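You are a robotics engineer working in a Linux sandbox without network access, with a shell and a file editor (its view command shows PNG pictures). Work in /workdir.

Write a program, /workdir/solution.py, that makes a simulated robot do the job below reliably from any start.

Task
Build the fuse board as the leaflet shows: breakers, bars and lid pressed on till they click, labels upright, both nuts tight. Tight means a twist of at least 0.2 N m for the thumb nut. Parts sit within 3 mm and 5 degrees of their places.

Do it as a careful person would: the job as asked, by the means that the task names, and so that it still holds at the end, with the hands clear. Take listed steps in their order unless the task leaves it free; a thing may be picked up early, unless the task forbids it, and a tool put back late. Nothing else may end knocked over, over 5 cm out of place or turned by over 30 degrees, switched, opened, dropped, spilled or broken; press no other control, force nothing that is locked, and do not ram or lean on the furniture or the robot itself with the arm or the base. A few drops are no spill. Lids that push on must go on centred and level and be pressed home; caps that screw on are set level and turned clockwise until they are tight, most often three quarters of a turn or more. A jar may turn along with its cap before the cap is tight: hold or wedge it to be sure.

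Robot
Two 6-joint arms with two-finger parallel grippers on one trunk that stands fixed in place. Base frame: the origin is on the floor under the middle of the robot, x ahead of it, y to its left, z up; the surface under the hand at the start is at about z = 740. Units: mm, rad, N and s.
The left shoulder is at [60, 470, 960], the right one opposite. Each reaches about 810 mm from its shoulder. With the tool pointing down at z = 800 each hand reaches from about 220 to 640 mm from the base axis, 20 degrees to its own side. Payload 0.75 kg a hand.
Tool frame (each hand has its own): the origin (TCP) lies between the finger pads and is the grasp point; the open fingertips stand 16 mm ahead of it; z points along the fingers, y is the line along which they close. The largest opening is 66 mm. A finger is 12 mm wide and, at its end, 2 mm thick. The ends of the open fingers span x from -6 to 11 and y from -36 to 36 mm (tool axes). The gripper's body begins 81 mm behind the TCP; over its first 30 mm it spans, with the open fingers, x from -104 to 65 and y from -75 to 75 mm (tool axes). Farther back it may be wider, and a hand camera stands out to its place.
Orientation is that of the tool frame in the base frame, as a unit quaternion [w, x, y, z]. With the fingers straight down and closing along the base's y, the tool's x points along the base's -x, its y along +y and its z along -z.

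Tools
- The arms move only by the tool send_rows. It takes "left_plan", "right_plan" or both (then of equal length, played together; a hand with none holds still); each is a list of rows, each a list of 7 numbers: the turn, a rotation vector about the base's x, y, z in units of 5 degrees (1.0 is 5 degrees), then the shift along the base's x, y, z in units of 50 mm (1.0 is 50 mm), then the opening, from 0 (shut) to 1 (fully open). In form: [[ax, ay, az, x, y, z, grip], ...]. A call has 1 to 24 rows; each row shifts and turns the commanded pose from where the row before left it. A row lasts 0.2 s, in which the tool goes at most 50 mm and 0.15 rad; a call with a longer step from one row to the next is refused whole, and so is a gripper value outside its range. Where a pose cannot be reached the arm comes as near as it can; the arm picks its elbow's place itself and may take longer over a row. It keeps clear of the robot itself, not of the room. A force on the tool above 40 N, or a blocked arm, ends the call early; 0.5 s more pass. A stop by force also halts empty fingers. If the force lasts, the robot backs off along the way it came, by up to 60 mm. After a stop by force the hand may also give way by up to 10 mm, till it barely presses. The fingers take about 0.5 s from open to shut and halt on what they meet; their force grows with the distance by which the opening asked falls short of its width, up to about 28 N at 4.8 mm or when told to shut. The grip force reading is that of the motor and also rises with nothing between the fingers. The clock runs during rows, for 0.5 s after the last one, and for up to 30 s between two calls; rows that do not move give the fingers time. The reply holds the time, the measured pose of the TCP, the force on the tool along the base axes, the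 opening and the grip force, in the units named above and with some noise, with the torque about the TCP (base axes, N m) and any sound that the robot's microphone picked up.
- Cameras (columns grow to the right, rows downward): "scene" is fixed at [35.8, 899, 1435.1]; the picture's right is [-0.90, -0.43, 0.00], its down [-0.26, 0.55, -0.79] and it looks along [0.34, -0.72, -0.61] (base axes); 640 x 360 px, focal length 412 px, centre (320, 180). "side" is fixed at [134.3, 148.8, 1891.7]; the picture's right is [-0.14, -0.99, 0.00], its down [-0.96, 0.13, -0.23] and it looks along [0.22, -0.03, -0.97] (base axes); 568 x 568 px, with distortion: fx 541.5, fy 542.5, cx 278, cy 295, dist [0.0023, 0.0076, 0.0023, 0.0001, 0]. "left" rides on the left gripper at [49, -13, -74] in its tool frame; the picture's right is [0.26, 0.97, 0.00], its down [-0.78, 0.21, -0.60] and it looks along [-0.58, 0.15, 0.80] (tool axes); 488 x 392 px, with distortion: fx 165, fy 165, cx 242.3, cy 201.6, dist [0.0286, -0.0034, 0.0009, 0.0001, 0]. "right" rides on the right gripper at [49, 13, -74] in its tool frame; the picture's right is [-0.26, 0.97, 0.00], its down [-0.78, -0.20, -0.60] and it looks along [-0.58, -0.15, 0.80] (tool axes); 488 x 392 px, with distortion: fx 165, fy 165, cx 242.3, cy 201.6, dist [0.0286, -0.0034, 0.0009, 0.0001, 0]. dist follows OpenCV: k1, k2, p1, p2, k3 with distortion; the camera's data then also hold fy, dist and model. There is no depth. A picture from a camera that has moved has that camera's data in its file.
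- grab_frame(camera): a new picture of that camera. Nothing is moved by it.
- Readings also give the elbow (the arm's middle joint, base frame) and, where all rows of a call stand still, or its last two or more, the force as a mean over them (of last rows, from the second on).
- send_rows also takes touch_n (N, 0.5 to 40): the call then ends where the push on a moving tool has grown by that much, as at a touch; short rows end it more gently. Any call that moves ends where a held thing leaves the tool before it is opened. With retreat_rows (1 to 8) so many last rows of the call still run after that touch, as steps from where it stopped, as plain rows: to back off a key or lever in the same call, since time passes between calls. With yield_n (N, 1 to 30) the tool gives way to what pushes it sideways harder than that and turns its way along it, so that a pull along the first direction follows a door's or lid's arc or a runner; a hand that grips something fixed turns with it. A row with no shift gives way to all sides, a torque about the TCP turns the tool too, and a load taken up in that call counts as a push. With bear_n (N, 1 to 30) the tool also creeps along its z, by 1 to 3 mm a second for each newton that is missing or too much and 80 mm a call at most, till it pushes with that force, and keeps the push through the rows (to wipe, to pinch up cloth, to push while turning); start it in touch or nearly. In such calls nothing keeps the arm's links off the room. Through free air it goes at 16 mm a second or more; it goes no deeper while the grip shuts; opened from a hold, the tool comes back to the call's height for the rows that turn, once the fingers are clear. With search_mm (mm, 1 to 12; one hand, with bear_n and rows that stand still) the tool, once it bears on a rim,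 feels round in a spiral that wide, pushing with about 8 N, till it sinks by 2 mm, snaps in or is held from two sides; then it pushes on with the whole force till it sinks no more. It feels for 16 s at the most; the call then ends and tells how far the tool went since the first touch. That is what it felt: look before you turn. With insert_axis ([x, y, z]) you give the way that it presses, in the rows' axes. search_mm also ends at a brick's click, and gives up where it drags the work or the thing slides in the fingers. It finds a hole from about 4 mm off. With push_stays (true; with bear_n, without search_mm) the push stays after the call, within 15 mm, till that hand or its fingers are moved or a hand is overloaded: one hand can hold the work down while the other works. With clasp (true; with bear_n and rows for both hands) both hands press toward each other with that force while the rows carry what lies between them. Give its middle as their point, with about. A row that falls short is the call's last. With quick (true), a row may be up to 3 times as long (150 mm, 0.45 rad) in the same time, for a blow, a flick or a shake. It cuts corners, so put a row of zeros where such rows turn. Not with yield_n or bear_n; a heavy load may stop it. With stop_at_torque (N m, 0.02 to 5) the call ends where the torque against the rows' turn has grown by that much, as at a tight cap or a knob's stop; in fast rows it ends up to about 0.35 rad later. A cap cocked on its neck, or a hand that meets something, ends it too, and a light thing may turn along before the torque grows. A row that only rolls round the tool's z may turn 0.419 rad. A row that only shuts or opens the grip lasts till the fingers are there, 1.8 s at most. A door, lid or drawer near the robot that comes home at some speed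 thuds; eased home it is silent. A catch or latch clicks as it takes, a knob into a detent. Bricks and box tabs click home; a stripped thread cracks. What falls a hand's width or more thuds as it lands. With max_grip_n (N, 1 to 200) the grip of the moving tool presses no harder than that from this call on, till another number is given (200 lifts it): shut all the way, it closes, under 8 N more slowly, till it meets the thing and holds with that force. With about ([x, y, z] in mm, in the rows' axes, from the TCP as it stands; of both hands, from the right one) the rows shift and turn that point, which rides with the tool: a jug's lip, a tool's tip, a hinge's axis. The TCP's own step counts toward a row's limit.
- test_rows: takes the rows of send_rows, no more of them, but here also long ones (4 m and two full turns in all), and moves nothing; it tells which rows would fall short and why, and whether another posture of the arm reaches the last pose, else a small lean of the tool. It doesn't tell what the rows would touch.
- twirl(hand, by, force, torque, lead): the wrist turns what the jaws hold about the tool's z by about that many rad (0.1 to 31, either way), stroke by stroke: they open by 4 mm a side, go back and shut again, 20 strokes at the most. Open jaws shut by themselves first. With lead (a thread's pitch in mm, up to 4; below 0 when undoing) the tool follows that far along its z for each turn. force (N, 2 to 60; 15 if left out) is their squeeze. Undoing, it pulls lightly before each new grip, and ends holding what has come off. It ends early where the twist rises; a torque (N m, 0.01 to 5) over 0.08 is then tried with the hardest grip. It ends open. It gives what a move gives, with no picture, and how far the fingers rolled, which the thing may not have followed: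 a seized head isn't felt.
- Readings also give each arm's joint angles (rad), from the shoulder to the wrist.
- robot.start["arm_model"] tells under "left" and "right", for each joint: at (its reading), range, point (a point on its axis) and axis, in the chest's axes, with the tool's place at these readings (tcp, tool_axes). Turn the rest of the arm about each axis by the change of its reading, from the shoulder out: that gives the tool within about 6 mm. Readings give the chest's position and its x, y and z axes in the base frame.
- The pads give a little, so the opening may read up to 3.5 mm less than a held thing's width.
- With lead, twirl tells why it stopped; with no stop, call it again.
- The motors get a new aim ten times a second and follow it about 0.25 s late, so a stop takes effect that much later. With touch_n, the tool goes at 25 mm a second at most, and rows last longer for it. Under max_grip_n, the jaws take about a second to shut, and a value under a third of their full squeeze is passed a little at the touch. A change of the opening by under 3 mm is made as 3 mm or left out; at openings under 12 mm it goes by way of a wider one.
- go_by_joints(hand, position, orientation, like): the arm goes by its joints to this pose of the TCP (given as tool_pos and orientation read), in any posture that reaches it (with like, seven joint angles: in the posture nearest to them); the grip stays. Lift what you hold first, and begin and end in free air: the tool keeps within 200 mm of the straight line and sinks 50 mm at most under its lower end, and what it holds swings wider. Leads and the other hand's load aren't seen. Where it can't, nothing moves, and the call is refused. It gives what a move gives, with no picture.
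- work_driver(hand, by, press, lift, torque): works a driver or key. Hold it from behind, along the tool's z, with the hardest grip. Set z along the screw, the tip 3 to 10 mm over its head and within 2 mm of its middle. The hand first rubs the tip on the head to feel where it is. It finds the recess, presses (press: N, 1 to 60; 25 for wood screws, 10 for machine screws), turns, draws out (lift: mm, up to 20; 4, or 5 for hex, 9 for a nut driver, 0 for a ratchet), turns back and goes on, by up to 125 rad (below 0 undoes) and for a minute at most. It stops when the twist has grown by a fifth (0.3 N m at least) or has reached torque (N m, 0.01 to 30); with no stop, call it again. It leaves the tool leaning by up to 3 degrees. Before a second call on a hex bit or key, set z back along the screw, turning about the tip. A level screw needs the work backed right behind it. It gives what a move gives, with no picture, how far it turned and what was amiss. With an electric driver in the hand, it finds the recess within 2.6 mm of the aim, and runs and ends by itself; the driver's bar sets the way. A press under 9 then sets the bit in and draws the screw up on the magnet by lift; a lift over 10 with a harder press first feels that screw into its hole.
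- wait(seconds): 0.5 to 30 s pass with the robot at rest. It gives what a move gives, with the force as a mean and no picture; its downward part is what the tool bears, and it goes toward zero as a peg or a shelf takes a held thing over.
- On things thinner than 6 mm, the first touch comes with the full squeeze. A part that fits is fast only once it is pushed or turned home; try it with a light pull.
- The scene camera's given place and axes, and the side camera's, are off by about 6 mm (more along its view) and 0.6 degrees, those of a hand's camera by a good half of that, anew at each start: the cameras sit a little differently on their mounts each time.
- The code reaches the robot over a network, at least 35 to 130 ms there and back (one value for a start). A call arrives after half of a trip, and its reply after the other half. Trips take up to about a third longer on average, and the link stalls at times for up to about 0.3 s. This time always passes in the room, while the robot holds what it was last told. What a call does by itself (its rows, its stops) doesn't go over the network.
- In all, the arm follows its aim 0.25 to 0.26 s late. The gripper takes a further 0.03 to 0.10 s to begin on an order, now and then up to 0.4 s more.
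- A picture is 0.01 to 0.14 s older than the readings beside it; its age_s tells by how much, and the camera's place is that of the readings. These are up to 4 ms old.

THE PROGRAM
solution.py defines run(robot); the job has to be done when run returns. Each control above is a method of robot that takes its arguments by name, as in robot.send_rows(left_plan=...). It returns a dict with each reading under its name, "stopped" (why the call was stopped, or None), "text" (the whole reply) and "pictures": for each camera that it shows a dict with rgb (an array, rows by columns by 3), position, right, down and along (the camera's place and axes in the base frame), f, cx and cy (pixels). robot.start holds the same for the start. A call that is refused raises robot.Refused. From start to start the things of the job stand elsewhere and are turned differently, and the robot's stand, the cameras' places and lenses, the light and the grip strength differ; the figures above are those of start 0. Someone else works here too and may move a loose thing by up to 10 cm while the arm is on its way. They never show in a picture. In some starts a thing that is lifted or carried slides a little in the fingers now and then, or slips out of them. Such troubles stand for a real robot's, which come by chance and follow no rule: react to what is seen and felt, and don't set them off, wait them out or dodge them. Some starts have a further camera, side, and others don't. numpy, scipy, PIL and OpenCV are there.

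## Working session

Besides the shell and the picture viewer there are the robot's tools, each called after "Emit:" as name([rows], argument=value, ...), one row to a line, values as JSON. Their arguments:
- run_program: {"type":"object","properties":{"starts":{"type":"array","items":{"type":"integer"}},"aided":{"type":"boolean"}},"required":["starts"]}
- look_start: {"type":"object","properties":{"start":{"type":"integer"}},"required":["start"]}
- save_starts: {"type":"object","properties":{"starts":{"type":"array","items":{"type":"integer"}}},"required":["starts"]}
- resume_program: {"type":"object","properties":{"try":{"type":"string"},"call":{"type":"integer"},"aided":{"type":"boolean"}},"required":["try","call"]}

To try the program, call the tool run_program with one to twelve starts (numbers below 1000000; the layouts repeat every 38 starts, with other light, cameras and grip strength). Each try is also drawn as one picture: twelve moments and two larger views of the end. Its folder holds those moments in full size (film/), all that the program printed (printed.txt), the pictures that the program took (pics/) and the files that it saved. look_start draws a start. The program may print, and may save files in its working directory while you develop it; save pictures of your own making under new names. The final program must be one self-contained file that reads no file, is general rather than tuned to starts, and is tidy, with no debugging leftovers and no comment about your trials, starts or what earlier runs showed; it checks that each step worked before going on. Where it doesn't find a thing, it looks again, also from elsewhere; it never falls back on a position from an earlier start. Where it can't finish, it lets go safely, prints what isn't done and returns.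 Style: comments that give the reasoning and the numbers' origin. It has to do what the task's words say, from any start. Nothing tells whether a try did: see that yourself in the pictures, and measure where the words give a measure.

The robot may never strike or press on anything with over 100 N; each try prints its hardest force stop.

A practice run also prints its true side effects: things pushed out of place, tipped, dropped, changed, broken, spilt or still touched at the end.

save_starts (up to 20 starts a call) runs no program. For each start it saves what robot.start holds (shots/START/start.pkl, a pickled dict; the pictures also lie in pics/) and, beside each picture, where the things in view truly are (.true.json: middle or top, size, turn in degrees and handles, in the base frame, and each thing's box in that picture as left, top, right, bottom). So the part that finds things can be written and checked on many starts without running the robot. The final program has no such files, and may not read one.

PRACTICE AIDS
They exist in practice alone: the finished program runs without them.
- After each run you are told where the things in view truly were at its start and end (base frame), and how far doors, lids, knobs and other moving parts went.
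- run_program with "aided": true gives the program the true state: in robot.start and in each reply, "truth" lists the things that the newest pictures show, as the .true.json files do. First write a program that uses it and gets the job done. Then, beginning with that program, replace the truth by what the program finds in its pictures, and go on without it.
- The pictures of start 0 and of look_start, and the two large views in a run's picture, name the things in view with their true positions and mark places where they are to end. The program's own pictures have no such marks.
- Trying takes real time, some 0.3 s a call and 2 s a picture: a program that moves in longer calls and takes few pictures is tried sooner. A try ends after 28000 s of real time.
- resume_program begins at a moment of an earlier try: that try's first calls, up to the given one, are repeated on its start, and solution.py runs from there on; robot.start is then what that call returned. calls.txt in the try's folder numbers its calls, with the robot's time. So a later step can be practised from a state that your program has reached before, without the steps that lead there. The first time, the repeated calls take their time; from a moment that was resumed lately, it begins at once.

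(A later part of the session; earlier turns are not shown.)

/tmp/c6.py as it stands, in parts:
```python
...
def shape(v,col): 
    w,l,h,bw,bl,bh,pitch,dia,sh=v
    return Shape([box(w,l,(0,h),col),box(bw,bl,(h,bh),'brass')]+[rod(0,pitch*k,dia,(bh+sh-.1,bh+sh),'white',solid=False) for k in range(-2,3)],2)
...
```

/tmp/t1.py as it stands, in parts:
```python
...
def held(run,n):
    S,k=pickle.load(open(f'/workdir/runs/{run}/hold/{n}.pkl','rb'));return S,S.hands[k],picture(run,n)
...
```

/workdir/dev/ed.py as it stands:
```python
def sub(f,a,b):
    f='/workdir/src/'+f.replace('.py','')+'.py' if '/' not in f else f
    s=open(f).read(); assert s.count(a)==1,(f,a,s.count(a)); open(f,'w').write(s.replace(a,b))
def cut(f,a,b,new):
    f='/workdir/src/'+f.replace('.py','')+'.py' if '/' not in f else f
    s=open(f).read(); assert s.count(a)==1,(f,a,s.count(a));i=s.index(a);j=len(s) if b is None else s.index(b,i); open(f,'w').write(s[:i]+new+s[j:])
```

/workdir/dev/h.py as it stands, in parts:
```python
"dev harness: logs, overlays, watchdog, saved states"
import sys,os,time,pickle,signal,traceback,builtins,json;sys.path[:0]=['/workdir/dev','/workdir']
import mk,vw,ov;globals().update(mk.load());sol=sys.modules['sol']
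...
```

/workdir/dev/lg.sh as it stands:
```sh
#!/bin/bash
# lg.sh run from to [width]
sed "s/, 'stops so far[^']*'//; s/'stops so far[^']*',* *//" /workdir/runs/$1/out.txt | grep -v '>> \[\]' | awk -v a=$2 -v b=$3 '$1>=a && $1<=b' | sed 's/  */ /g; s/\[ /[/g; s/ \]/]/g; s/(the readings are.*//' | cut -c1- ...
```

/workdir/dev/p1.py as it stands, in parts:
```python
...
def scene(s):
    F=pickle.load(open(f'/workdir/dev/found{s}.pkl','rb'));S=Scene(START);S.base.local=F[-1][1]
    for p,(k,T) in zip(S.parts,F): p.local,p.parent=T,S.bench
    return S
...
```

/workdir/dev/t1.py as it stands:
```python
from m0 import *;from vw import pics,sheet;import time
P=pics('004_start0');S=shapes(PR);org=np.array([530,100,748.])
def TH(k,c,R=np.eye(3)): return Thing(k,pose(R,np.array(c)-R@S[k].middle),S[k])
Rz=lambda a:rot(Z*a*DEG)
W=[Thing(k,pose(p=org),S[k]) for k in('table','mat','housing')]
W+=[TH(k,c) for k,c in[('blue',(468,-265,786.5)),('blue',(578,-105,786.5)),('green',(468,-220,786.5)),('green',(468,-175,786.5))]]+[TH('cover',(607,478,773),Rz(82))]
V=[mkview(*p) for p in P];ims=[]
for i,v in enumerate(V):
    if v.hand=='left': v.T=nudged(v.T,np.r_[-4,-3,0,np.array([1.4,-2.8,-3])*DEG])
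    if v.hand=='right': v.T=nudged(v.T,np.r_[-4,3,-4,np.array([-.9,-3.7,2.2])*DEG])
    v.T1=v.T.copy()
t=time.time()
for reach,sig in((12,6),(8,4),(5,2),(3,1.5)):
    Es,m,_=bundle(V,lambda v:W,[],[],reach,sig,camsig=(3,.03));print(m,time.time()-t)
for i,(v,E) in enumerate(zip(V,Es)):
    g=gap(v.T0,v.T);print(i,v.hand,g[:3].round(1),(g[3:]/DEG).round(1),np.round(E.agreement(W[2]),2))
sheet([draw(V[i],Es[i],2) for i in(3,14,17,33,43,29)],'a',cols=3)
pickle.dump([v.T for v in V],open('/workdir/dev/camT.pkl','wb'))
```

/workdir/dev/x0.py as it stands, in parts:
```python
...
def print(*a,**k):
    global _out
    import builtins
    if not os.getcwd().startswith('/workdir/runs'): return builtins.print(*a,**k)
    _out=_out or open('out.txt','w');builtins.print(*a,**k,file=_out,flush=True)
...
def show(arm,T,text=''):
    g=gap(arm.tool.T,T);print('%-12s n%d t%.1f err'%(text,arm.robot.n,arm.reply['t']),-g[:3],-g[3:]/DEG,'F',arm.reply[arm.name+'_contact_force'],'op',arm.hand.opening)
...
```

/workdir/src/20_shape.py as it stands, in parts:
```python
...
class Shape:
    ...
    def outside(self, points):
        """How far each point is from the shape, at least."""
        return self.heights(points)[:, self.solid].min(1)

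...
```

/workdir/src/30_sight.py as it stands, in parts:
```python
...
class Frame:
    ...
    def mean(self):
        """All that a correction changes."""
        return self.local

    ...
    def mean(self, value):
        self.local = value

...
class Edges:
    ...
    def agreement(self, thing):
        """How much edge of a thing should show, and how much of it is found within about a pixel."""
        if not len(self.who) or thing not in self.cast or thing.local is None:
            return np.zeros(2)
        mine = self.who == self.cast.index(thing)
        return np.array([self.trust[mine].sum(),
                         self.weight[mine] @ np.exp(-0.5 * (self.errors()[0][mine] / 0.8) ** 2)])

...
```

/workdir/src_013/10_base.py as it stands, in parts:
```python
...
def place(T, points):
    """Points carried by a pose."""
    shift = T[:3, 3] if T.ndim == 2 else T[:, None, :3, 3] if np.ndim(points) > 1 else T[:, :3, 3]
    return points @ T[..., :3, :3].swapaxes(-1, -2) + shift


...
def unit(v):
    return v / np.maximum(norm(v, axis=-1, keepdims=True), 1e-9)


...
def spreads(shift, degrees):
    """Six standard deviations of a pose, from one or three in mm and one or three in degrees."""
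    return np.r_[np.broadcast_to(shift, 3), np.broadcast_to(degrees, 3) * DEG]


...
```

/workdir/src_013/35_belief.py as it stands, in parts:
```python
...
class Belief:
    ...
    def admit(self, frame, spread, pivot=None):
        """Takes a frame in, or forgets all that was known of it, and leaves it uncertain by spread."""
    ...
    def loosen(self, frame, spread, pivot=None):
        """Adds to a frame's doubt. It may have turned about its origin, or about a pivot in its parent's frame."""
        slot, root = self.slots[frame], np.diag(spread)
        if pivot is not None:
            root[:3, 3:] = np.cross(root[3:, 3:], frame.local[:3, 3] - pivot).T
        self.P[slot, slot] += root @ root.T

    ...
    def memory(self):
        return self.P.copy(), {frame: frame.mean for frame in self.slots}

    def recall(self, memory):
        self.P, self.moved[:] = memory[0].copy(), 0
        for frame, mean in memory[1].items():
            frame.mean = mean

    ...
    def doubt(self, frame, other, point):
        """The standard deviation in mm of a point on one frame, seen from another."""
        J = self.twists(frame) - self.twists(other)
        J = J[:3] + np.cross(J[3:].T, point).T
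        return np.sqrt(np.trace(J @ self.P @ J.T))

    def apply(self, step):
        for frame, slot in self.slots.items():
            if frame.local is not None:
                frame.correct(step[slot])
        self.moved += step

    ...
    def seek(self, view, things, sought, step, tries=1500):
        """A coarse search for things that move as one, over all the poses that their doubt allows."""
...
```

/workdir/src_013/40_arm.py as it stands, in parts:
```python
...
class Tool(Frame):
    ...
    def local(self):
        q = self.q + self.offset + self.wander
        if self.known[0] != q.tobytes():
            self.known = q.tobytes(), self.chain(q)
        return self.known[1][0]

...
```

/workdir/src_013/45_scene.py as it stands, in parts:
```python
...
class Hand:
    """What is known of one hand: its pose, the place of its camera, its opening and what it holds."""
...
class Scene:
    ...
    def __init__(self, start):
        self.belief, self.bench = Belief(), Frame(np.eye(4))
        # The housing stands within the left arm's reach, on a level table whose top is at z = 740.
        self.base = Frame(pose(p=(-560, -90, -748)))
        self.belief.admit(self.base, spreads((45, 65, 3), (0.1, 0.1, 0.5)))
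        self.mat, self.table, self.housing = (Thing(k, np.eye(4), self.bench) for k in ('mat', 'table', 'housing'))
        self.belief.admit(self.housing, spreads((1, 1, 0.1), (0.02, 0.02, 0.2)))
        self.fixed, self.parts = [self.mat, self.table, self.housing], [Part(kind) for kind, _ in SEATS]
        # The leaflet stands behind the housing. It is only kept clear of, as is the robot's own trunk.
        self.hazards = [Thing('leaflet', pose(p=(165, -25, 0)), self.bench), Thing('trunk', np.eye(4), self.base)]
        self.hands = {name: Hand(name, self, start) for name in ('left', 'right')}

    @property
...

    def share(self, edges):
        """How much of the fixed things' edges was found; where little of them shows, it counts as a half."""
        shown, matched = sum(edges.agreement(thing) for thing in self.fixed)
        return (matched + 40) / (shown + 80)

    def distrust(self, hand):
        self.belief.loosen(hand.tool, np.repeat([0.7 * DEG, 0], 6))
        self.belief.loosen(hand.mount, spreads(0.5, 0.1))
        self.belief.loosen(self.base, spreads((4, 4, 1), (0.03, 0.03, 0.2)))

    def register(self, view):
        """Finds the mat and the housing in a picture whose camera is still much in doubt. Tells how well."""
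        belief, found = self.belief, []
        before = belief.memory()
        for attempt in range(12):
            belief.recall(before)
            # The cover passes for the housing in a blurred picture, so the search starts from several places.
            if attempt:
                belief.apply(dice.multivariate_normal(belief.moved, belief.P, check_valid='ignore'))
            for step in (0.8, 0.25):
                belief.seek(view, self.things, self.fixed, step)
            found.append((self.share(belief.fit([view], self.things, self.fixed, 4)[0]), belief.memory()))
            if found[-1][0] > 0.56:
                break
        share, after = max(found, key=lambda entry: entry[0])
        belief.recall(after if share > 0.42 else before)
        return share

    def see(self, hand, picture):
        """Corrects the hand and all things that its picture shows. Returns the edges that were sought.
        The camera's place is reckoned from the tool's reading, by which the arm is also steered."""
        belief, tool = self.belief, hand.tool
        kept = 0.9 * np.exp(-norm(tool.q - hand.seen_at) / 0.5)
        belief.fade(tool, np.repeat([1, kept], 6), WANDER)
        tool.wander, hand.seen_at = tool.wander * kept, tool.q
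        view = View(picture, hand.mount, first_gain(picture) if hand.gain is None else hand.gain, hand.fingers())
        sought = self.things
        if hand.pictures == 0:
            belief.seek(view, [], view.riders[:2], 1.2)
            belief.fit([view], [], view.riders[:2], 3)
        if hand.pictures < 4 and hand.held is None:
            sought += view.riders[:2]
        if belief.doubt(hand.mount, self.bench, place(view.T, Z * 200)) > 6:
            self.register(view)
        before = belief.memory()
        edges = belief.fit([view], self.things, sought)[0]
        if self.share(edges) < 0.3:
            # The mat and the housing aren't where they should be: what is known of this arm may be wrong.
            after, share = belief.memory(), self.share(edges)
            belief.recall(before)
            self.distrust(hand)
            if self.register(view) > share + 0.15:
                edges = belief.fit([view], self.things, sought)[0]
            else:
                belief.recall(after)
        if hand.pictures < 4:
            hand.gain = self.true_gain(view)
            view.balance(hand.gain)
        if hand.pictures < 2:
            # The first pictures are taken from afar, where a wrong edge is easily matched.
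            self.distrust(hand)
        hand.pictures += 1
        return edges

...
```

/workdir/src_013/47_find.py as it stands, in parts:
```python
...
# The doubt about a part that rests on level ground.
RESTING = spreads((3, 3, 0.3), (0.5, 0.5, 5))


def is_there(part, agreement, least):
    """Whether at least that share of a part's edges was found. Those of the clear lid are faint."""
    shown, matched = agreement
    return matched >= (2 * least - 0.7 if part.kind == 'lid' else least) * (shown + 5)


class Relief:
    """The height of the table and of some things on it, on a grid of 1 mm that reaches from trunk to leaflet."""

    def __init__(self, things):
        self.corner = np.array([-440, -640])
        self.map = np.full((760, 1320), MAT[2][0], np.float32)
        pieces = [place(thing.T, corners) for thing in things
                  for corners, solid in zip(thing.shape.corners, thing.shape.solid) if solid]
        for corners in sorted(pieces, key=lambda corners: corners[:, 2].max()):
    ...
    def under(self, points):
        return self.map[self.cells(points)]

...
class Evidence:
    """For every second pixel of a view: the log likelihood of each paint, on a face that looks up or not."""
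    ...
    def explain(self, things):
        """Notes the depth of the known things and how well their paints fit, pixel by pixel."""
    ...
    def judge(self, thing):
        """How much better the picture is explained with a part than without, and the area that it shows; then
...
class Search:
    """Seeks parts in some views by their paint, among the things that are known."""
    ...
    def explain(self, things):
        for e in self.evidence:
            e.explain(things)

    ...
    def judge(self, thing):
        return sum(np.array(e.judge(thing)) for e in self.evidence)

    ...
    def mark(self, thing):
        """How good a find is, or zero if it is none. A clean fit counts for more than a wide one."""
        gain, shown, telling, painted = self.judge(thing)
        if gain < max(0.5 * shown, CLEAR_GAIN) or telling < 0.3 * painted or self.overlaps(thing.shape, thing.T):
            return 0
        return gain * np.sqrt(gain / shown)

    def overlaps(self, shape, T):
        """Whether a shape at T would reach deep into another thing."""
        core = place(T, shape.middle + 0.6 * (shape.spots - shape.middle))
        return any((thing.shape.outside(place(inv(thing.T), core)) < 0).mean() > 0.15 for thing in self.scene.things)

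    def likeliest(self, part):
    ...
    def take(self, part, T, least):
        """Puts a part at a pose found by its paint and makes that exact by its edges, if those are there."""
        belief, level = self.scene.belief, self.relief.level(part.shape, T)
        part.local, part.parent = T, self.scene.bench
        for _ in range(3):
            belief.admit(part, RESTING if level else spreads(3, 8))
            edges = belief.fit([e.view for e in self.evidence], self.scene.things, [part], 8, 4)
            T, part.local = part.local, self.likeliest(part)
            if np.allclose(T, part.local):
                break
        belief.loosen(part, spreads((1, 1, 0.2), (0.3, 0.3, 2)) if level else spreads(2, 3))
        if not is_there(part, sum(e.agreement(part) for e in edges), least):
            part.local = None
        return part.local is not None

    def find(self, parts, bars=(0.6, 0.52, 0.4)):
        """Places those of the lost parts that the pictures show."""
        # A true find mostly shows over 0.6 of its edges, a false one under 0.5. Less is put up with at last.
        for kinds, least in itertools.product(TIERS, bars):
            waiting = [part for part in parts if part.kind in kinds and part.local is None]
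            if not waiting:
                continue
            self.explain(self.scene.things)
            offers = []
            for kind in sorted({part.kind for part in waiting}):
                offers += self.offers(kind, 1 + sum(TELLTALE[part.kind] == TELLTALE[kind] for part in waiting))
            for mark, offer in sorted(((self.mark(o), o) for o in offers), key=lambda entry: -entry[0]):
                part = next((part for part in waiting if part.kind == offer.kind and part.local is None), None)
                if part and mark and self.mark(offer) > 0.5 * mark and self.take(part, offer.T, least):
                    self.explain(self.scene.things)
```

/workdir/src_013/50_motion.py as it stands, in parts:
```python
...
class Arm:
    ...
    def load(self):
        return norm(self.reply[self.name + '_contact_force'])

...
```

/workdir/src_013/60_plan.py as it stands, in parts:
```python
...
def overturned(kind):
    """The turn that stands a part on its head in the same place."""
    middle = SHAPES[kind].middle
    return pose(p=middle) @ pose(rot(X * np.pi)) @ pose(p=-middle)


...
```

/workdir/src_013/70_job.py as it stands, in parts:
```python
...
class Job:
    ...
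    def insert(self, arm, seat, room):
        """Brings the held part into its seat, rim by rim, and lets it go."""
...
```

```bash
cd /workdir; dev/lg.sh 013_start19 123 244 140 | grep -v ' hold \[' | head -120
```

```text
 123 line err [-0.2 0.5 -0.8] 
 123 inserted True
 123 == earth t 223 wall 376 wait 296 pics 29
 123 pick earth right cost 29 at [-196.9 -315.3 7.4] tilt 90 w 55 pad [-2.5 0. 22.] lean 23 > 23 to [-167.6 -275.9 7.] False
 126 look r fixed 0.66 hand [1.9 2.8 1.1] earth 78/167 moved [-0.3 -0. -0.2][-0.2 0.1 -0.7] 
 126 take earth True [-197.1 -315.4 7.1] 80/167 gain 2525/1128 [0.1 0. -0.2][-0.1 0.1 -0.]
 127 line err [-0.7 -0.1 0.] 
 128 line err [0.5 -0.2 2.1] 
 129 line err [0.3 0.5 -0.] 
 130 holds 54.7 32.5
 130 put
 133 look r fixed 0.62 hand [0.7 2.8 0.3] earth 77/169 moved [1. 3.3 -2.9][4.1 0.8 1.4] 
 134 line err [-0.9 -0.3 1.] 
 137 line err [0.5 -1. 1.7] 
 137 pick earth left cost 19 at [-171.1 -259.9 7.] tilt 90 w 57 pad [-2.5 0. 22.] lean 45 > 46 to [63.8 -47.7 7.] True
 140 look l fixed 0.66 hand [-0.6 -2.3 1.5] earth 98/190 moved [-0.2 -0.2 -0.1][0.5 0.1 0.2] 
 141 line err [-1.1 0.6 -1.7] 
 142 line err [0.5 1.2 -0.5] 
 143 holds 55.9 32.8
 146 look l fixed 0.54 hand [-0.1 1. -1.5] earth 95/161 moved [-0.5 0.6 -1.2][0. 1.2 -0.6] part [-1.2 1.2 31.6][0. 1.3 -0.6]
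 147 line err [0.7 1.1 -0.5] part [0.7 1.1 18.3][-0.1 0.1 0.]
 148 look l fixed 0.54 hand [-0. -0.2 -0.1] earth 77/151 moved [0.3 -0.2 -0.1][-0.1 -1.1 -0.] part [1. 0.8 18.2][-0.3 -1. -0.]
 149 line err [-1. 1.7 -3.1] part [-1.3 1.8 10.7][0.1 -1. -0.3]
 150 line err [-0.3 0.5 -2.] part [-0.6 0.5 9.8][0.2 -0.9 -0.6]
 151 line err [1.1 -0.6 3.] part [1.2 -0.6 2.][0.1 -0.3 0.1]
 152 press 12 F [6.3, -6.7, 10.4] z 35.9 part [1. -0.4 1.4][0.2 -0.6 0.4]
 153 press 20 F [22.4, -19.8, 11.5] z 35.5 part [0.3 0.1 0.9][0.4 -0.8 0.1]
 154 press 27 F [-0.2, 2.6, 14.8] z 35.7 part [-1.8 0.9 1.1][0.8 -0.3 0.3]
 155 press 33 F [21.8, -17.3, 14.0] z 35.5 part [-1.8 1. 0.9][0.9 -0.3 0.3]
 156 >> ['stopped in row 3 (left hand): the force on the tool passed its limit at 40 N 
 157 line err [5.3 -5.4 13.1] part [2.2 -3.2 105.3][0.3 -1.3 0.3]
 160 look l fixed 0.52 hand [1.7 -1.3 0.3] earth 92/164 moved [2.3 -1.4 0.2][-0.9 -0.3 -0.3] part [1.7 -0.1 28.4][-0.7 0.2 -0.5]
 161 line err [2.2 -0.1 -1.] part [2.3 0.2 17.8][-0.7 0.2 -0.3]
 162 look l fixed 0.48 hand [0. 0.4 0.] earth 78/171 moved [0.3 0.4 0.][-0.1 -0.3 0.2] part [2.8 0.4 17.8][-0.8 -0.1 -0.1]
 163 line err [2. -1.8 4.1] part [2.1 -1.6 18.][-1.1 -0.9 0.2]
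 164 line err [0.6 0.7 -2.] part [0.5 0.7 9.8][0.2 0. -0.1]
 165 line err [1.4 -0.4 3.3] part [1.5 -0.5 2.3][0.1 -0.1 0.4]
 166 press 12 F [2.5, -1.3, 11.1] z 36.0 part [1.2 -0.5 1.3][0.3 -0.6 0.4]
 167 press 20 F [19.7, -18.3, 12.3] z 36.0 part [0.4 0.5 1.3][0.5 -0.6 0.5]
 168 press 27 F [26.8, -23.7, 13.6] z 35.9 part [-0.2 0.5 1.2][0.7 -0.6 0.4]
 169 look l fixed 0.51 hand [0.3 0.1 0.5] earth 68/147 moved [0.4 0. 0.3][-0.3 1.4 -0.1] part [0.2 0.5 1.5][0.4 0.8 0.2]
 172 line err [-0.5 0.2 -4.5] 
 172 inserted False
 173 look l fixed 0.60 hand [-0.2 -0.2 -0.5] earth 93/184 moved [0.7 0.2 -2.8][0.1 -0.3 -0.3] 
 173 take earth True [65.4 -46.5 21.8] 95/183 gain 2137/1306 [0.8 0.2 -0.4][0.8 -0.6 1.1]
 175 look l fixed 0.52 hand [-0.3 0.4 -0.3] earth 79/161 moved [-5.2 1. 3.1][3.9 -0.2 4.1] 
 175 lies_in True [-2.9 1.9 4.2][4.9 -0.4 5.5]
 175 thumb
 177 look l fixed 0.54 hand [-0.2 -1.2 0.7] earth 43/94 moved [-0.3 0.1 -0.2][-0.1 1.5 0.2] 
 178 line err [-0.2 0.3 -0.1] 
 179 press 12 F [-6.2, 4.7, 12.6] z 52.3 
 180 press 20 F [13.4, -11.3, 18.9] z 51.6 
 181 >> ['stopped in row 4 (left hand): the force on the tool passed its limit at 40 N 
 182 line err [4.7 -4.9 12.5] 
 183 look l fixed 0.55 hand [-0.1 -0.3 -0.2] earth 78/113 moved [1. 0.5 -2.9][-0.7 5.5 -3.1] 
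 184 line err [5. -4.8 16.5] 
 187 look l fixed 0.50 hand [0.5 0.7 -0.5] earth 72/156 moved [-0.1 0. 0.2][0.2 0. 0.] 
 187 lies_in False [-1.7 2.1 1.2][4.7 6.6 2.4]
 187 pick earth left cost 35 at [60.8 -45. 22.] tilt 8 w 60 pad [0. 0. 22.] lean 40 > 47 to [-162.9 200.3 0.] False
 190 look l fixed 0.71 hand [0.3 -0.2 1.1] earth 147/200 moved [0.8 -0.6 0.2][-0.1 -0.7 -1.9] 
 191 line err [1.3 -1.2 1.6] 
 192 line err [2.3 -1.7 2.8] 
 193 line err [-0.4 1.1 -2.9] 
 194 holds 55.9 32.9
 194 put
 196 look l fixed 0.57 hand [0.7 -0.1 0.4] earth 169/248 moved [0.6 0.9 2.5][3.4 -4.4 0.9] 
 197 line err [1.7 -0.7 3.7] 
 200 line err [0.8 0.1 4.] 
 200 pick earth left cost 16 at [-160.7 199.5 16.7] tilt 0 w 57 pad [2.5 0. 22.] lean 38 > 38 to [62.5 -47.1 7.] True
 203 look l fixed 0.58 hand [-1.1 -0.7 -0.3] earth 101/239 moved [1.3 -0.5 0.][-0.1 -0.1 -1.] 
 203 take earth True [-159.4 198.8 16.7] 115/250 gain 354/509 [-0. -0.2 -0.][-0.5 0. -0.]
 204 line err [-0.1 0.9 0.4] 
 205 line err [0.2 -0.5 0.4] 
 206 holds 56.0 32.9
 210 look l fixed 0.65 hand [1.1 0.4 0.4] earth 135/237 moved [1.6 -0.3 -0.4][0.4 0.1 -0.4] part [0.9 -1. 32.][0.3 0.1 -0.2]
 211 line err [0.2 0.2 -0.] part [0.2 0.2 18.8][0.4 -0. -0.1]
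 212 look l fixed 0.63 hand [0.1 0.1 0.2] earth 138/236 moved [0.1 -0.1 -0.1][0. 0.3 0.1] part [0.3 0.1 18.7][0.5 0.3 -0.]
 213 line err [-0.3 0.7 -2.1] part [-0.3 0.5 11.6][0.6 0.5 -0.]
 214 line err [1.1 0.1 2.3] part [1.3 -0. 1.3][0.6 0.4 0.2]
 215 press 12 F [18.0, -17.3, 7.8] z 32.6 part [1.1 0.3 -0.7][0.7 0.2 0.4]
 216 press 20 F [1.5, 0.5, 10.8] z 32.7 part [0.1 0.5 -0.6][1. 0.3 0.]
 217 press 27 F [10.5, -8.0, 12.3] z 32.8 part [-1.8 2.1 -0.6][1.8 0.7 0.]
 218 press 33 F [-0.1, 1.9, 12.6] z 32.7 part [-4.2 3.5 -0.9][2.4 1.3 0.1]
 219 press 39 F [28.0, -23.1, 13.1] z 32.6 part [-5.2 4.3 -1.][2.6 1.5 0.4]
 220 look l fixed 0.39 hand [2.6 -0.8 3.] earth 174/231 moved [3.1 -0.8 2.9][-1.1 -0.1 -0.2] part [-2.6 2.7 1.9][1.5 1.4 0.4]
 223 line err [0.8 0.2 -4.5] 
 223 inserted False
 224 look l fixed 0.37 hand [0.2 -0.4 -0.7] earth 176/246 moved [0.1 1.2 1.3][3.9 0.9 0.6] 
 227 look l fixed 0.41 hand [-0.6 -0.7 -1.6] earth 62/164 moved [-0. -0. -1.2][-0.1 0. -0.] 
 227 lies_in False [-2.3 4.1 3.3][5.2 2.2 1.1]
 227 pick earth left cost 21 at [60.1 -42.1 23.9] tilt 6 w 57 pad [2.5 0. 22.] lean 43 > 46 to [62.5 -46.2 7.] True
 229 look l fixed 0.52 hand [-0.3 -0.4 1.] earth 66/170 moved [-1.2 -1.5 0.2][0.1 0. 4.1] 
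 229 take earth True [58.1 -43.9 23.9] 85/174 gain 2057/1530 [-0.9 -0.3 -0.2][-2.1 5.4 1.3]
 230 >> ['stopped in row 8 (left hand): the force on the tool passed its limit at 40 N 
 230 !! earth: the left arm fell short: stopped in row 8 (left hand): the force on the tool passed its limit at 40 N 
 230 recover
 230 pick earth left cost 35 at [58.1 -43.9 23.9] tilt 9 w 57 pad [2.5 0. 22.] lean 44 > 52 to [-199.3 131.9 0.] False
 231 line err [8. -6.7 71.6] 
 235 look l fixed 0.46 hand [1.5 0.1 1.1] earth 162/231 moved [1.4 0.6 -0.3][-0.1 -1.6 -5.] 
 236 line err [-0.7 0.2 -1.5] 
 237 line err [-0.1 -0.3 1.8] 
 238 holds 56.0 33.5
 238 put
 240 look l fixed 0.52 hand [0.3 0.1 0.3] earth 182/237 moved [1.4 1.5 -0.5][7.9 -5.5 -1.2] 
 241 line err [0.2 0.2 2.] 
 244 line err [0.7 0. 2.9] 
 244 !! SKIPPED earth
 244 recover
 244 == main t 481 wall 769 wait 622 pics 53
 244 pick main right cost 33 at [37.5 -390. 13.9] tilt 94 w 44 pad [0. -6. 58.5] lean 4 > 0 to [-166.7 -309.1 17.2] False
```

```bash
cd /workdir; cat > /tmp/ed1.py <<'EOF'
import sys;sys.path.insert(0,'/workdir/dev')
from ed import *
# ---- scene
sub('45_scene','''        self.belief.admit(self.housing, spreads((1, 1, 0.1), (0.02, 0.02, 0.2)))
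''','''        self.belief.admit(self.housing, spreads((1, 1, 0.1), (0.02, 0.02, 0.2)))
        self.belief.admit(self.table, spreads(0.01, 0.001))
''')
sub('45_scene','''        self.hands = {name: Hand(name, self, start) for name in ('left', 'right')}
''','''        self.hands, self.surveyed = {name: Hand(name, self, start) for name in ('left', 'right')}, False
''')
cut('45_scene','''    def share(self, edges):''','''    def see(self, hand, picture):''','''    def share(self, edges):
        """How much of the edges of what is built was found; where little of them shows, it counts as a half."""
        shown, matched = sum(edges.agreement(thing) for thing in self.built)
        return (matched + 40) / (shown + 80)

    # Three reasons for a picture to fit badly. Each adds to the doubt and returns the things to seek as one.

    def arm_misjudged(self, hand):
        self.belief.loosen(hand.tool, np.repeat([0.7 * DEG, 0], 6))
        self.belief.loosen(hand.mount, spreads(0.5, 0.1))
        self.belief.loosen(self.base, spreads((4, 4, 1), (0.03, 0.03, 0.2)))
        return self.built

    def mat_slid(self, hand):
        self.belief.loosen(hand.tool, np.repeat([0, 0.003], 6))
        self.belief.loosen(self.housing, spreads((1, 1, 0), (0, 0, 0.4)))
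        for frame in self.base, self.table:
            self.belief.loosen(frame, spreads((10, 10, 0), (0, 0, 1.5)), np.zeros(3))
        return [thing for thing in self.built if thing is not self.table]

    def housing_slid(self, hand):
        self.belief.loosen(hand.tool, np.repeat([0, 0.003], 6))
        self.belief.loosen(self.housing, spreads((8, 8, 1), (0.7, 0.5, 4)))
        return [thing for thing in self.built if thing not in (self.mat, self.table)]

    def register(self, view, sought):
        """Finds things that move as one in a picture, while they are still much in doubt. Tells how well."""
        belief, found = self.belief, []
        before = belief.memory()
        for attempt in range(4 if self.surveyed else 12):
            belief.recall(before)
            # The cover passes for the housing in a blurred picture, so the search starts from several places.
            if attempt:
                belief.apply(dice.multivariate_normal(belief.moved, belief.P, check_valid='ignore'))
            for step in (0.8, 0.25):
                belief.seek(view, self.things, sought, step)
            found.append((self.share(belief.fit([view], self.things, self.built, 4)[0]), belief.memory()))
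            if found[-1][0] > 0.56:
                break
        share, after = max(found, key=lambda entry: entry[0])
        belief.recall(after if share > 0.42 else before)
        return share

''')
cut('45_scene','''            self.register(view)
        before''','''        if hand.pictures < 4:
            hand.gain''','''            self.register(view, self.built)
        before = belief.memory()
        edges = belief.fit([view], self.things, sought)[0]
        share, after = self.share(edges), belief.memory()
        # With all in place, half of the edges or more are found; in the first pictures, from afar, fewer.
        if share < (0.45 if self.surveyed else 0.3):
            for reason in (self.mat_slid, self.housing_slid) if self.surveyed else (self.arm_misjudged,):
                belief.recall(before)
                if self.register(view, reason(hand)) > share + 0.13:
                    edges = belief.fit([view], self.things, sought)[0]
                    break
            else:
                belief.recall(after)
''')
sub('45_scene','''            self.distrust(hand)
        hand.pictures''','''            self.arm_misjudged(hand)
        hand.pictures''')
# ---- find
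cut('47_find','def is_there(','class Relief','''# A true find mostly shows over 0.6 of its edges, a false one under 0.5. Less is put up with at last.
BARS = 0.6, 0.52, 0.4


def edge_share(part, agreement):
    """The share of a part's edges that was found. Those of the clear lid are faint, so it is given more."""
    share = agreement[1] / (agreement[0] + 10)
    return share / 2 + 0.35 if part.kind == 'lid' else share


''')
sub('47_find','''RESTING = spreads((3, 3, 0.3), (0.5, 0.5, 5))


# A true''','''RESTING = spreads((3, 3, 0.3), (0.5, 0.5, 5))
# A true''')
sub('47_find','if not is_there(part, sum(e.agreement(part) for e in edges), least):','if edge_share(part, sum(e.agreement(part) for e in edges)) < least:')
sub('47_find','''    def find(self, parts, bars=(0.6, 0.52, 0.4)):
        """Places those of the lost parts that the pictures show."""
        # A true find mostly shows over 0.6 of its edges, a false one under 0.5. Less is put up with at last.
''','''    def find(self, parts, bars=BARS):
        """Places those of the lost parts that the pictures show."""
''')
sub('47_find','''                if part and mark and self.mark(offer) > 0.5 * mark and self.take(part, offer.T, least):
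''','''                # The board has paint and edges of all sorts, so a find on it has to fit better.
                bar = least + 0.12 * (self.relief.under(offer.middle) > 1)
                if part and mark and self.mark(offer) > 0.5 * mark and self.take(part, offer.T, bar):
''')
sub('47_find','''        """Whether a shape at T would reach deep into another thing."""
        core = place(T, shape.middle + 0.6 * (shape.spots - shape.middle))
        return any((thing.shape.outside(place(inv(thing.T), core)) < 0).mean() > 0.15 for thing in self.scene.things)
''','''        """Whether a shape at T would reach deep into another thing, or lie under one."""
        core = place(T, shape.middle + 0.6 * (shape.spots - shape.middle))
        above = place(T, shape.middle) + np.outer(np.arange(0, 40, 2), Z)
        return any((thing.shape.outside(place(inv(thing.T), points)) < 0).mean() > most
                   for thing in self.scene.things for points, most in ((core, 0.15), (above, 0)))
''')
EOF
./py /tmp/ed1.py; ls dev; sed -n 1,40p dev/p2.py | cut -c1-200; grep -ln 'Search' dev/*.py
```

```text
__pycache__
ba0.py
camT.pkl
ed.py
ex0.py
found0.pkl
found1.pkl
found14.pkl
found15.pkl
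found16.pkl
found2.pkl
found3.pkl
found37.pkl
found5.pkl
found7.pkl
found8.pkl
found9.pkl
fp.json
h.py
k0.py
lg.sh
m0.py
mk.py
mock.py
mounts.pkl
objT.pkl
ov.py
ovs.py
p1.py
p1.sh
p2.py
p3.py
pr2.json
pr3.json
pv.py
q.py
st.pkl
st2.pkl
st3.pkl
sv.py
t1.py
t10.py
t11.py
t12.py
t13.py
t14.py
t15.py
t2.py
t20.py
t21.py
t22.py
t23.py
t24.py
t25.py
t26.py
t27.py
t28.py
t29.py
t3.py
t30.py
t4.py
t5.py
t6.py
t7.py
t8.py
t9.py
u1.py
u2.py
u3.py
u4.py
u5.py
u6.py
v0.py
vw.py
x0.py
zoom.py
from p1 import *
FIT={'comb':3,'nut':7}
for off in [(0,0),(0,50),(0,100),(0,-50),(0,-100),(50,50),(50,0),(50,-50),(50,-100),(100,-50)]:
    S=Scene(START);S.base.local=pose(p=(-532-off[0],-98-off[1],-748));out=[]
    for p,(kind,seat) in zip(S.parts,SEATS):
        P=Planner(S,p);r=[]
        for k,sk in enumerate(SKEWS):
            G,W,C=grasps_of(kind,sk);seats=shifted(seat,Z*FIT.get(kind,2))@ways_round(kind)
            c=P.costs(seats,G,W,OVER.get(kind,85))+C
            if c.min()<np.inf:
                h,i,g=np.unravel_index(c.argmin(),c.shape);T=seats[i]@G[g]
                if k or c.min()>9 or kind=='comb': out.append('%s%d:k%d %s%d w%d c%.0f y%s cam%.1f'%(kind[:5],seat[1,3],k,'lr'[h],lean(T),W[g],c.min(),T[:3,1]*100,T[2,0]))
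                break
        else: out.append('%s%d:NONE'%(kind[:5],seat[1,3]))
        p.local=p.seat=seat;p.parent=S.bench
    print(off,' | '.join(out),flush=True)
dev/h.py
dev/u4.py
```

```bash
cd /workdir; cat > /tmp/e2.py <<'EOF'
import sys;sys.path.insert(0,'/tmp')
from t1 import *
import glob
def fix(S):
    if not hasattr(S,'surveyed'): S.surveyed=True;S.belief.admit(S.table,spreads(.01,.001))
    return S
if __name__=='__main__':
 for run in ('013_start0','013_start3','013_start19','013_start1'):
    for f in sorted(glob.glob(f'/workdir/runs/{run}/hold/*.pkl'),key=lambda f:int(f.split('/')[-1][:-4])):
        n=int(f.split('/')[-1][:-4]);S,k=pickle.load(open(f,'rb'));p=S.hands[k].held
        if p.kind!='grommet': continue
        out=[]
        for flip in (0,1):
            S,hd,pic=held(run,n);fix(S);S.surveyed=False;p=hd.held
            if flip: p.local=p.local@overturned('grommet')
            S.belief.loosen(p,spreads((0.7, 0.2, 0.7), (0.6, 1.2, 0.6)),PADS)
            e=S.see(hd,pic);a=e.agreement(p)
            s=Search(S,[Evidence(e.view)]);s.explain([t for t in S.things if t is not p]);j=s.judge(p)
            eye=unit(place(inv(p.T),e.view.T[:3,3])-p.shape.middle)
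            out.append('%d/%d %.2f gain %d/%d'%(a[1],a[0],a[1]/a[0],j[0],j[1])+('' if flip else ' eye %s'%(eye*10).round()))
        print(run,n,'w%.0f'%hd.opening,*out)
EOF
./py /tmp/e2.py
```

```text
013_start0 27 w12 40/45 0.90 gain 580/242 eye [ 1. -1. 10.] 38/45 0.86 gain 586/245
013_start0 29 w12 41/45 0.92 gain 580/245 eye [ 1. -1. 10.] 38/44 0.87 gain 586/247
013_start0 49 w12 46/56 0.83 gain 559/277 eye [1. 3. 9.] 42/61 0.69 gain 554/279
013_start0 54 w12 47/55 0.86 gain 428/277 eye [1. 3. 9.] 46/60 0.78 gain 437/279
013_start0 66 w12 43/47 0.92 gain 489/265 eye [-1.  1. 10.] 41/48 0.87 gain 496/268
013_start0 68 w12 43/47 0.92 gain 489/265 eye [-1.  1. 10.] 42/48 0.88 gain 497/269
013_start0 84 w28 70/73 0.97 gain 816/444 eye [-10.  -1.   1.] 97/100 0.97 gain 810/443
013_start0 96 w12 36/53 0.68 gain 378/273 eye [-1.  5.  9.] 45/61 0.74 gain 394/273
013_start0 98 w12 38/55 0.70 gain 401/274 eye [-1.  5.  9.] 50/66 0.75 gain 410/275
013_start0 102 w12 40/56 0.73 gain 398/275 eye [-1.  5.  9.] 52/70 0.75 gain 410/277
013_start0 125 w12 63/74 0.85 gain 377/267 eye [  1. -10.  -3.] 55/71 0.77 gain 344/262
013_start3 28 w12 49/63 0.78 gain 597/295 eye [-1.  5.  9.] 44/77 0.57 gain 600/299
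013_start3 30 w12 49/63 0.78 gain 591/295 eye [-2.  5.  9.] 44/77 0.58 gain 604/299
013_start3 46 w12 49/64 0.76 gain 587/295 eye [-1.  5.  9.] 47/76 0.62 gain 590/298
013_start3 48 w12 49/66 0.75 gain 593/296 eye [-1.  5.  9.] 45/77 0.60 gain 598/298
013_start3 53 w12 50/66 0.77 gain 618/297 eye [-1.  5.  9.] 46/77 0.60 gain 623/300
013_start3 71 w12 48/62 0.77 gain 563/297 eye [ 1. -5.  9.] 42/74 0.57 gain 567/298
013_start3 73 w12 47/61 0.77 gain 547/296 eye [ 1. -5.  9.] 42/74 0.58 gain 550/299
013_start3 78 w12 46/61 0.77 gain 553/297 eye [ 1. -5.  9.] 42/74 0.57 gain 560/300
013_start3 83 w12 46/61 0.76 gain 535/298 eye [ 1. -5.  9.] 42/74 0.57 gain 545/300
013_start19 28 w12 50/62 0.80 gain 625/288 eye [-1.  4.  9.] 56/81 0.70 gain 628/288
013_start19 30 w12 49/62 0.80 gain 612/289 eye [-1.  4.  9.] 51/76 0.67 gain 607/288
013_start19 34 w12 50/62 0.80 gain 640/287 eye [-1.  4.  9.] 52/77 0.68 gain 641/289
013_start19 38 w12 48/62 0.77 gain 637/289 eye [-1.  4.  9.] 54/78 0.69 gain 635/290
013_start19 56 w12 48/62 0.78 gain 524/296 eye [-1.  4.  9.] 48/78 0.62 gain 525/297
013_start19 58 w12 51/63 0.82 gain 611/297 eye [-1.  4.  9.] 53/79 0.67 gain 617/298
013_start19 73 w12 41/48 0.87 gain 579/273 eye [ 1. -1. 10.] 49/63 0.78 gain 588/276
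013_start19 75 w12 43/48 0.90 gain 578/276 eye [ 1. -1. 10.] 55/66 0.84 gain 586/279
013_start19 80 w12 42/47 0.90 gain 567/278 eye [ 1. -0. 10.] 56/65 0.86 gain 574/281
013_start19 84 w12 43/47 0.93 gain 578/280 eye [ 2. -0. 10.] 56/64 0.87 gain 587/282
013_start1 28 w12 52/66 0.79 gain 507/309 eye [-1.  5.  9.] 46/79 0.58 gain 517/312
013_start1 30 w12 53/66 0.80 gain 513/310 eye [-1.  5.  9.] 46/79 0.59 gain 527/312
013_start1 34 w12 54/66 0.82 gain 494/310 eye [-1.  5.  9.] 47/79 0.60 gain 504/313
013_start1 38 w12 52/66 0.78 gain 510/311 eye [-1.  5.  9.] 45/79 0.57 gain 522/313
013_start1 43 w12 53/66 0.80 gain 467/310 eye [-2.  5.  9.] 47/79 0.60 gain 482/312
013_start1 47 w12 51/66 0.78 gain 452/311 eye [-2.  5.  9.] 45/79 0.58 gain 462/313
013_start1 52 w12 52/66 0.80 gain 415/310 eye [-2.  5.  9.] 47/79 0.60 gain 429/313
013_start1 66 w12 51/66 0.77 gain 551/307 eye [-1.  5.  9.] 48/80 0.60 gain 557/309
013_start1 68 w12 51/67 0.77 gain 562/308 eye [-1.  5.  9.] 50/81 0.62 gain 571/308
013_start1 72 w12 52/67 0.78 gain 632/310 eye [-1.  5.  9.] 50/80 0.63 gain 637/312
013_start1 76 w12 53/67 0.79 gain 551/306 eye [-1.  5.  9.] 50/80 0.64 gain 555/310
013_start1 92 w12 45/51 0.89 gain 524/274 eye [-1. -1. 10.] 54/66 0.82 gain 533/275
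013_start1 94 w12 46/51 0.91 gain 520/276 eye [-2. -1. 10.] 57/66 0.87 gain 526/278
013_start1 98 w12 46/51 0.92 gain 521/277 eye [-2. -1. 10.] 59/67 0.90 gain 529/281
```

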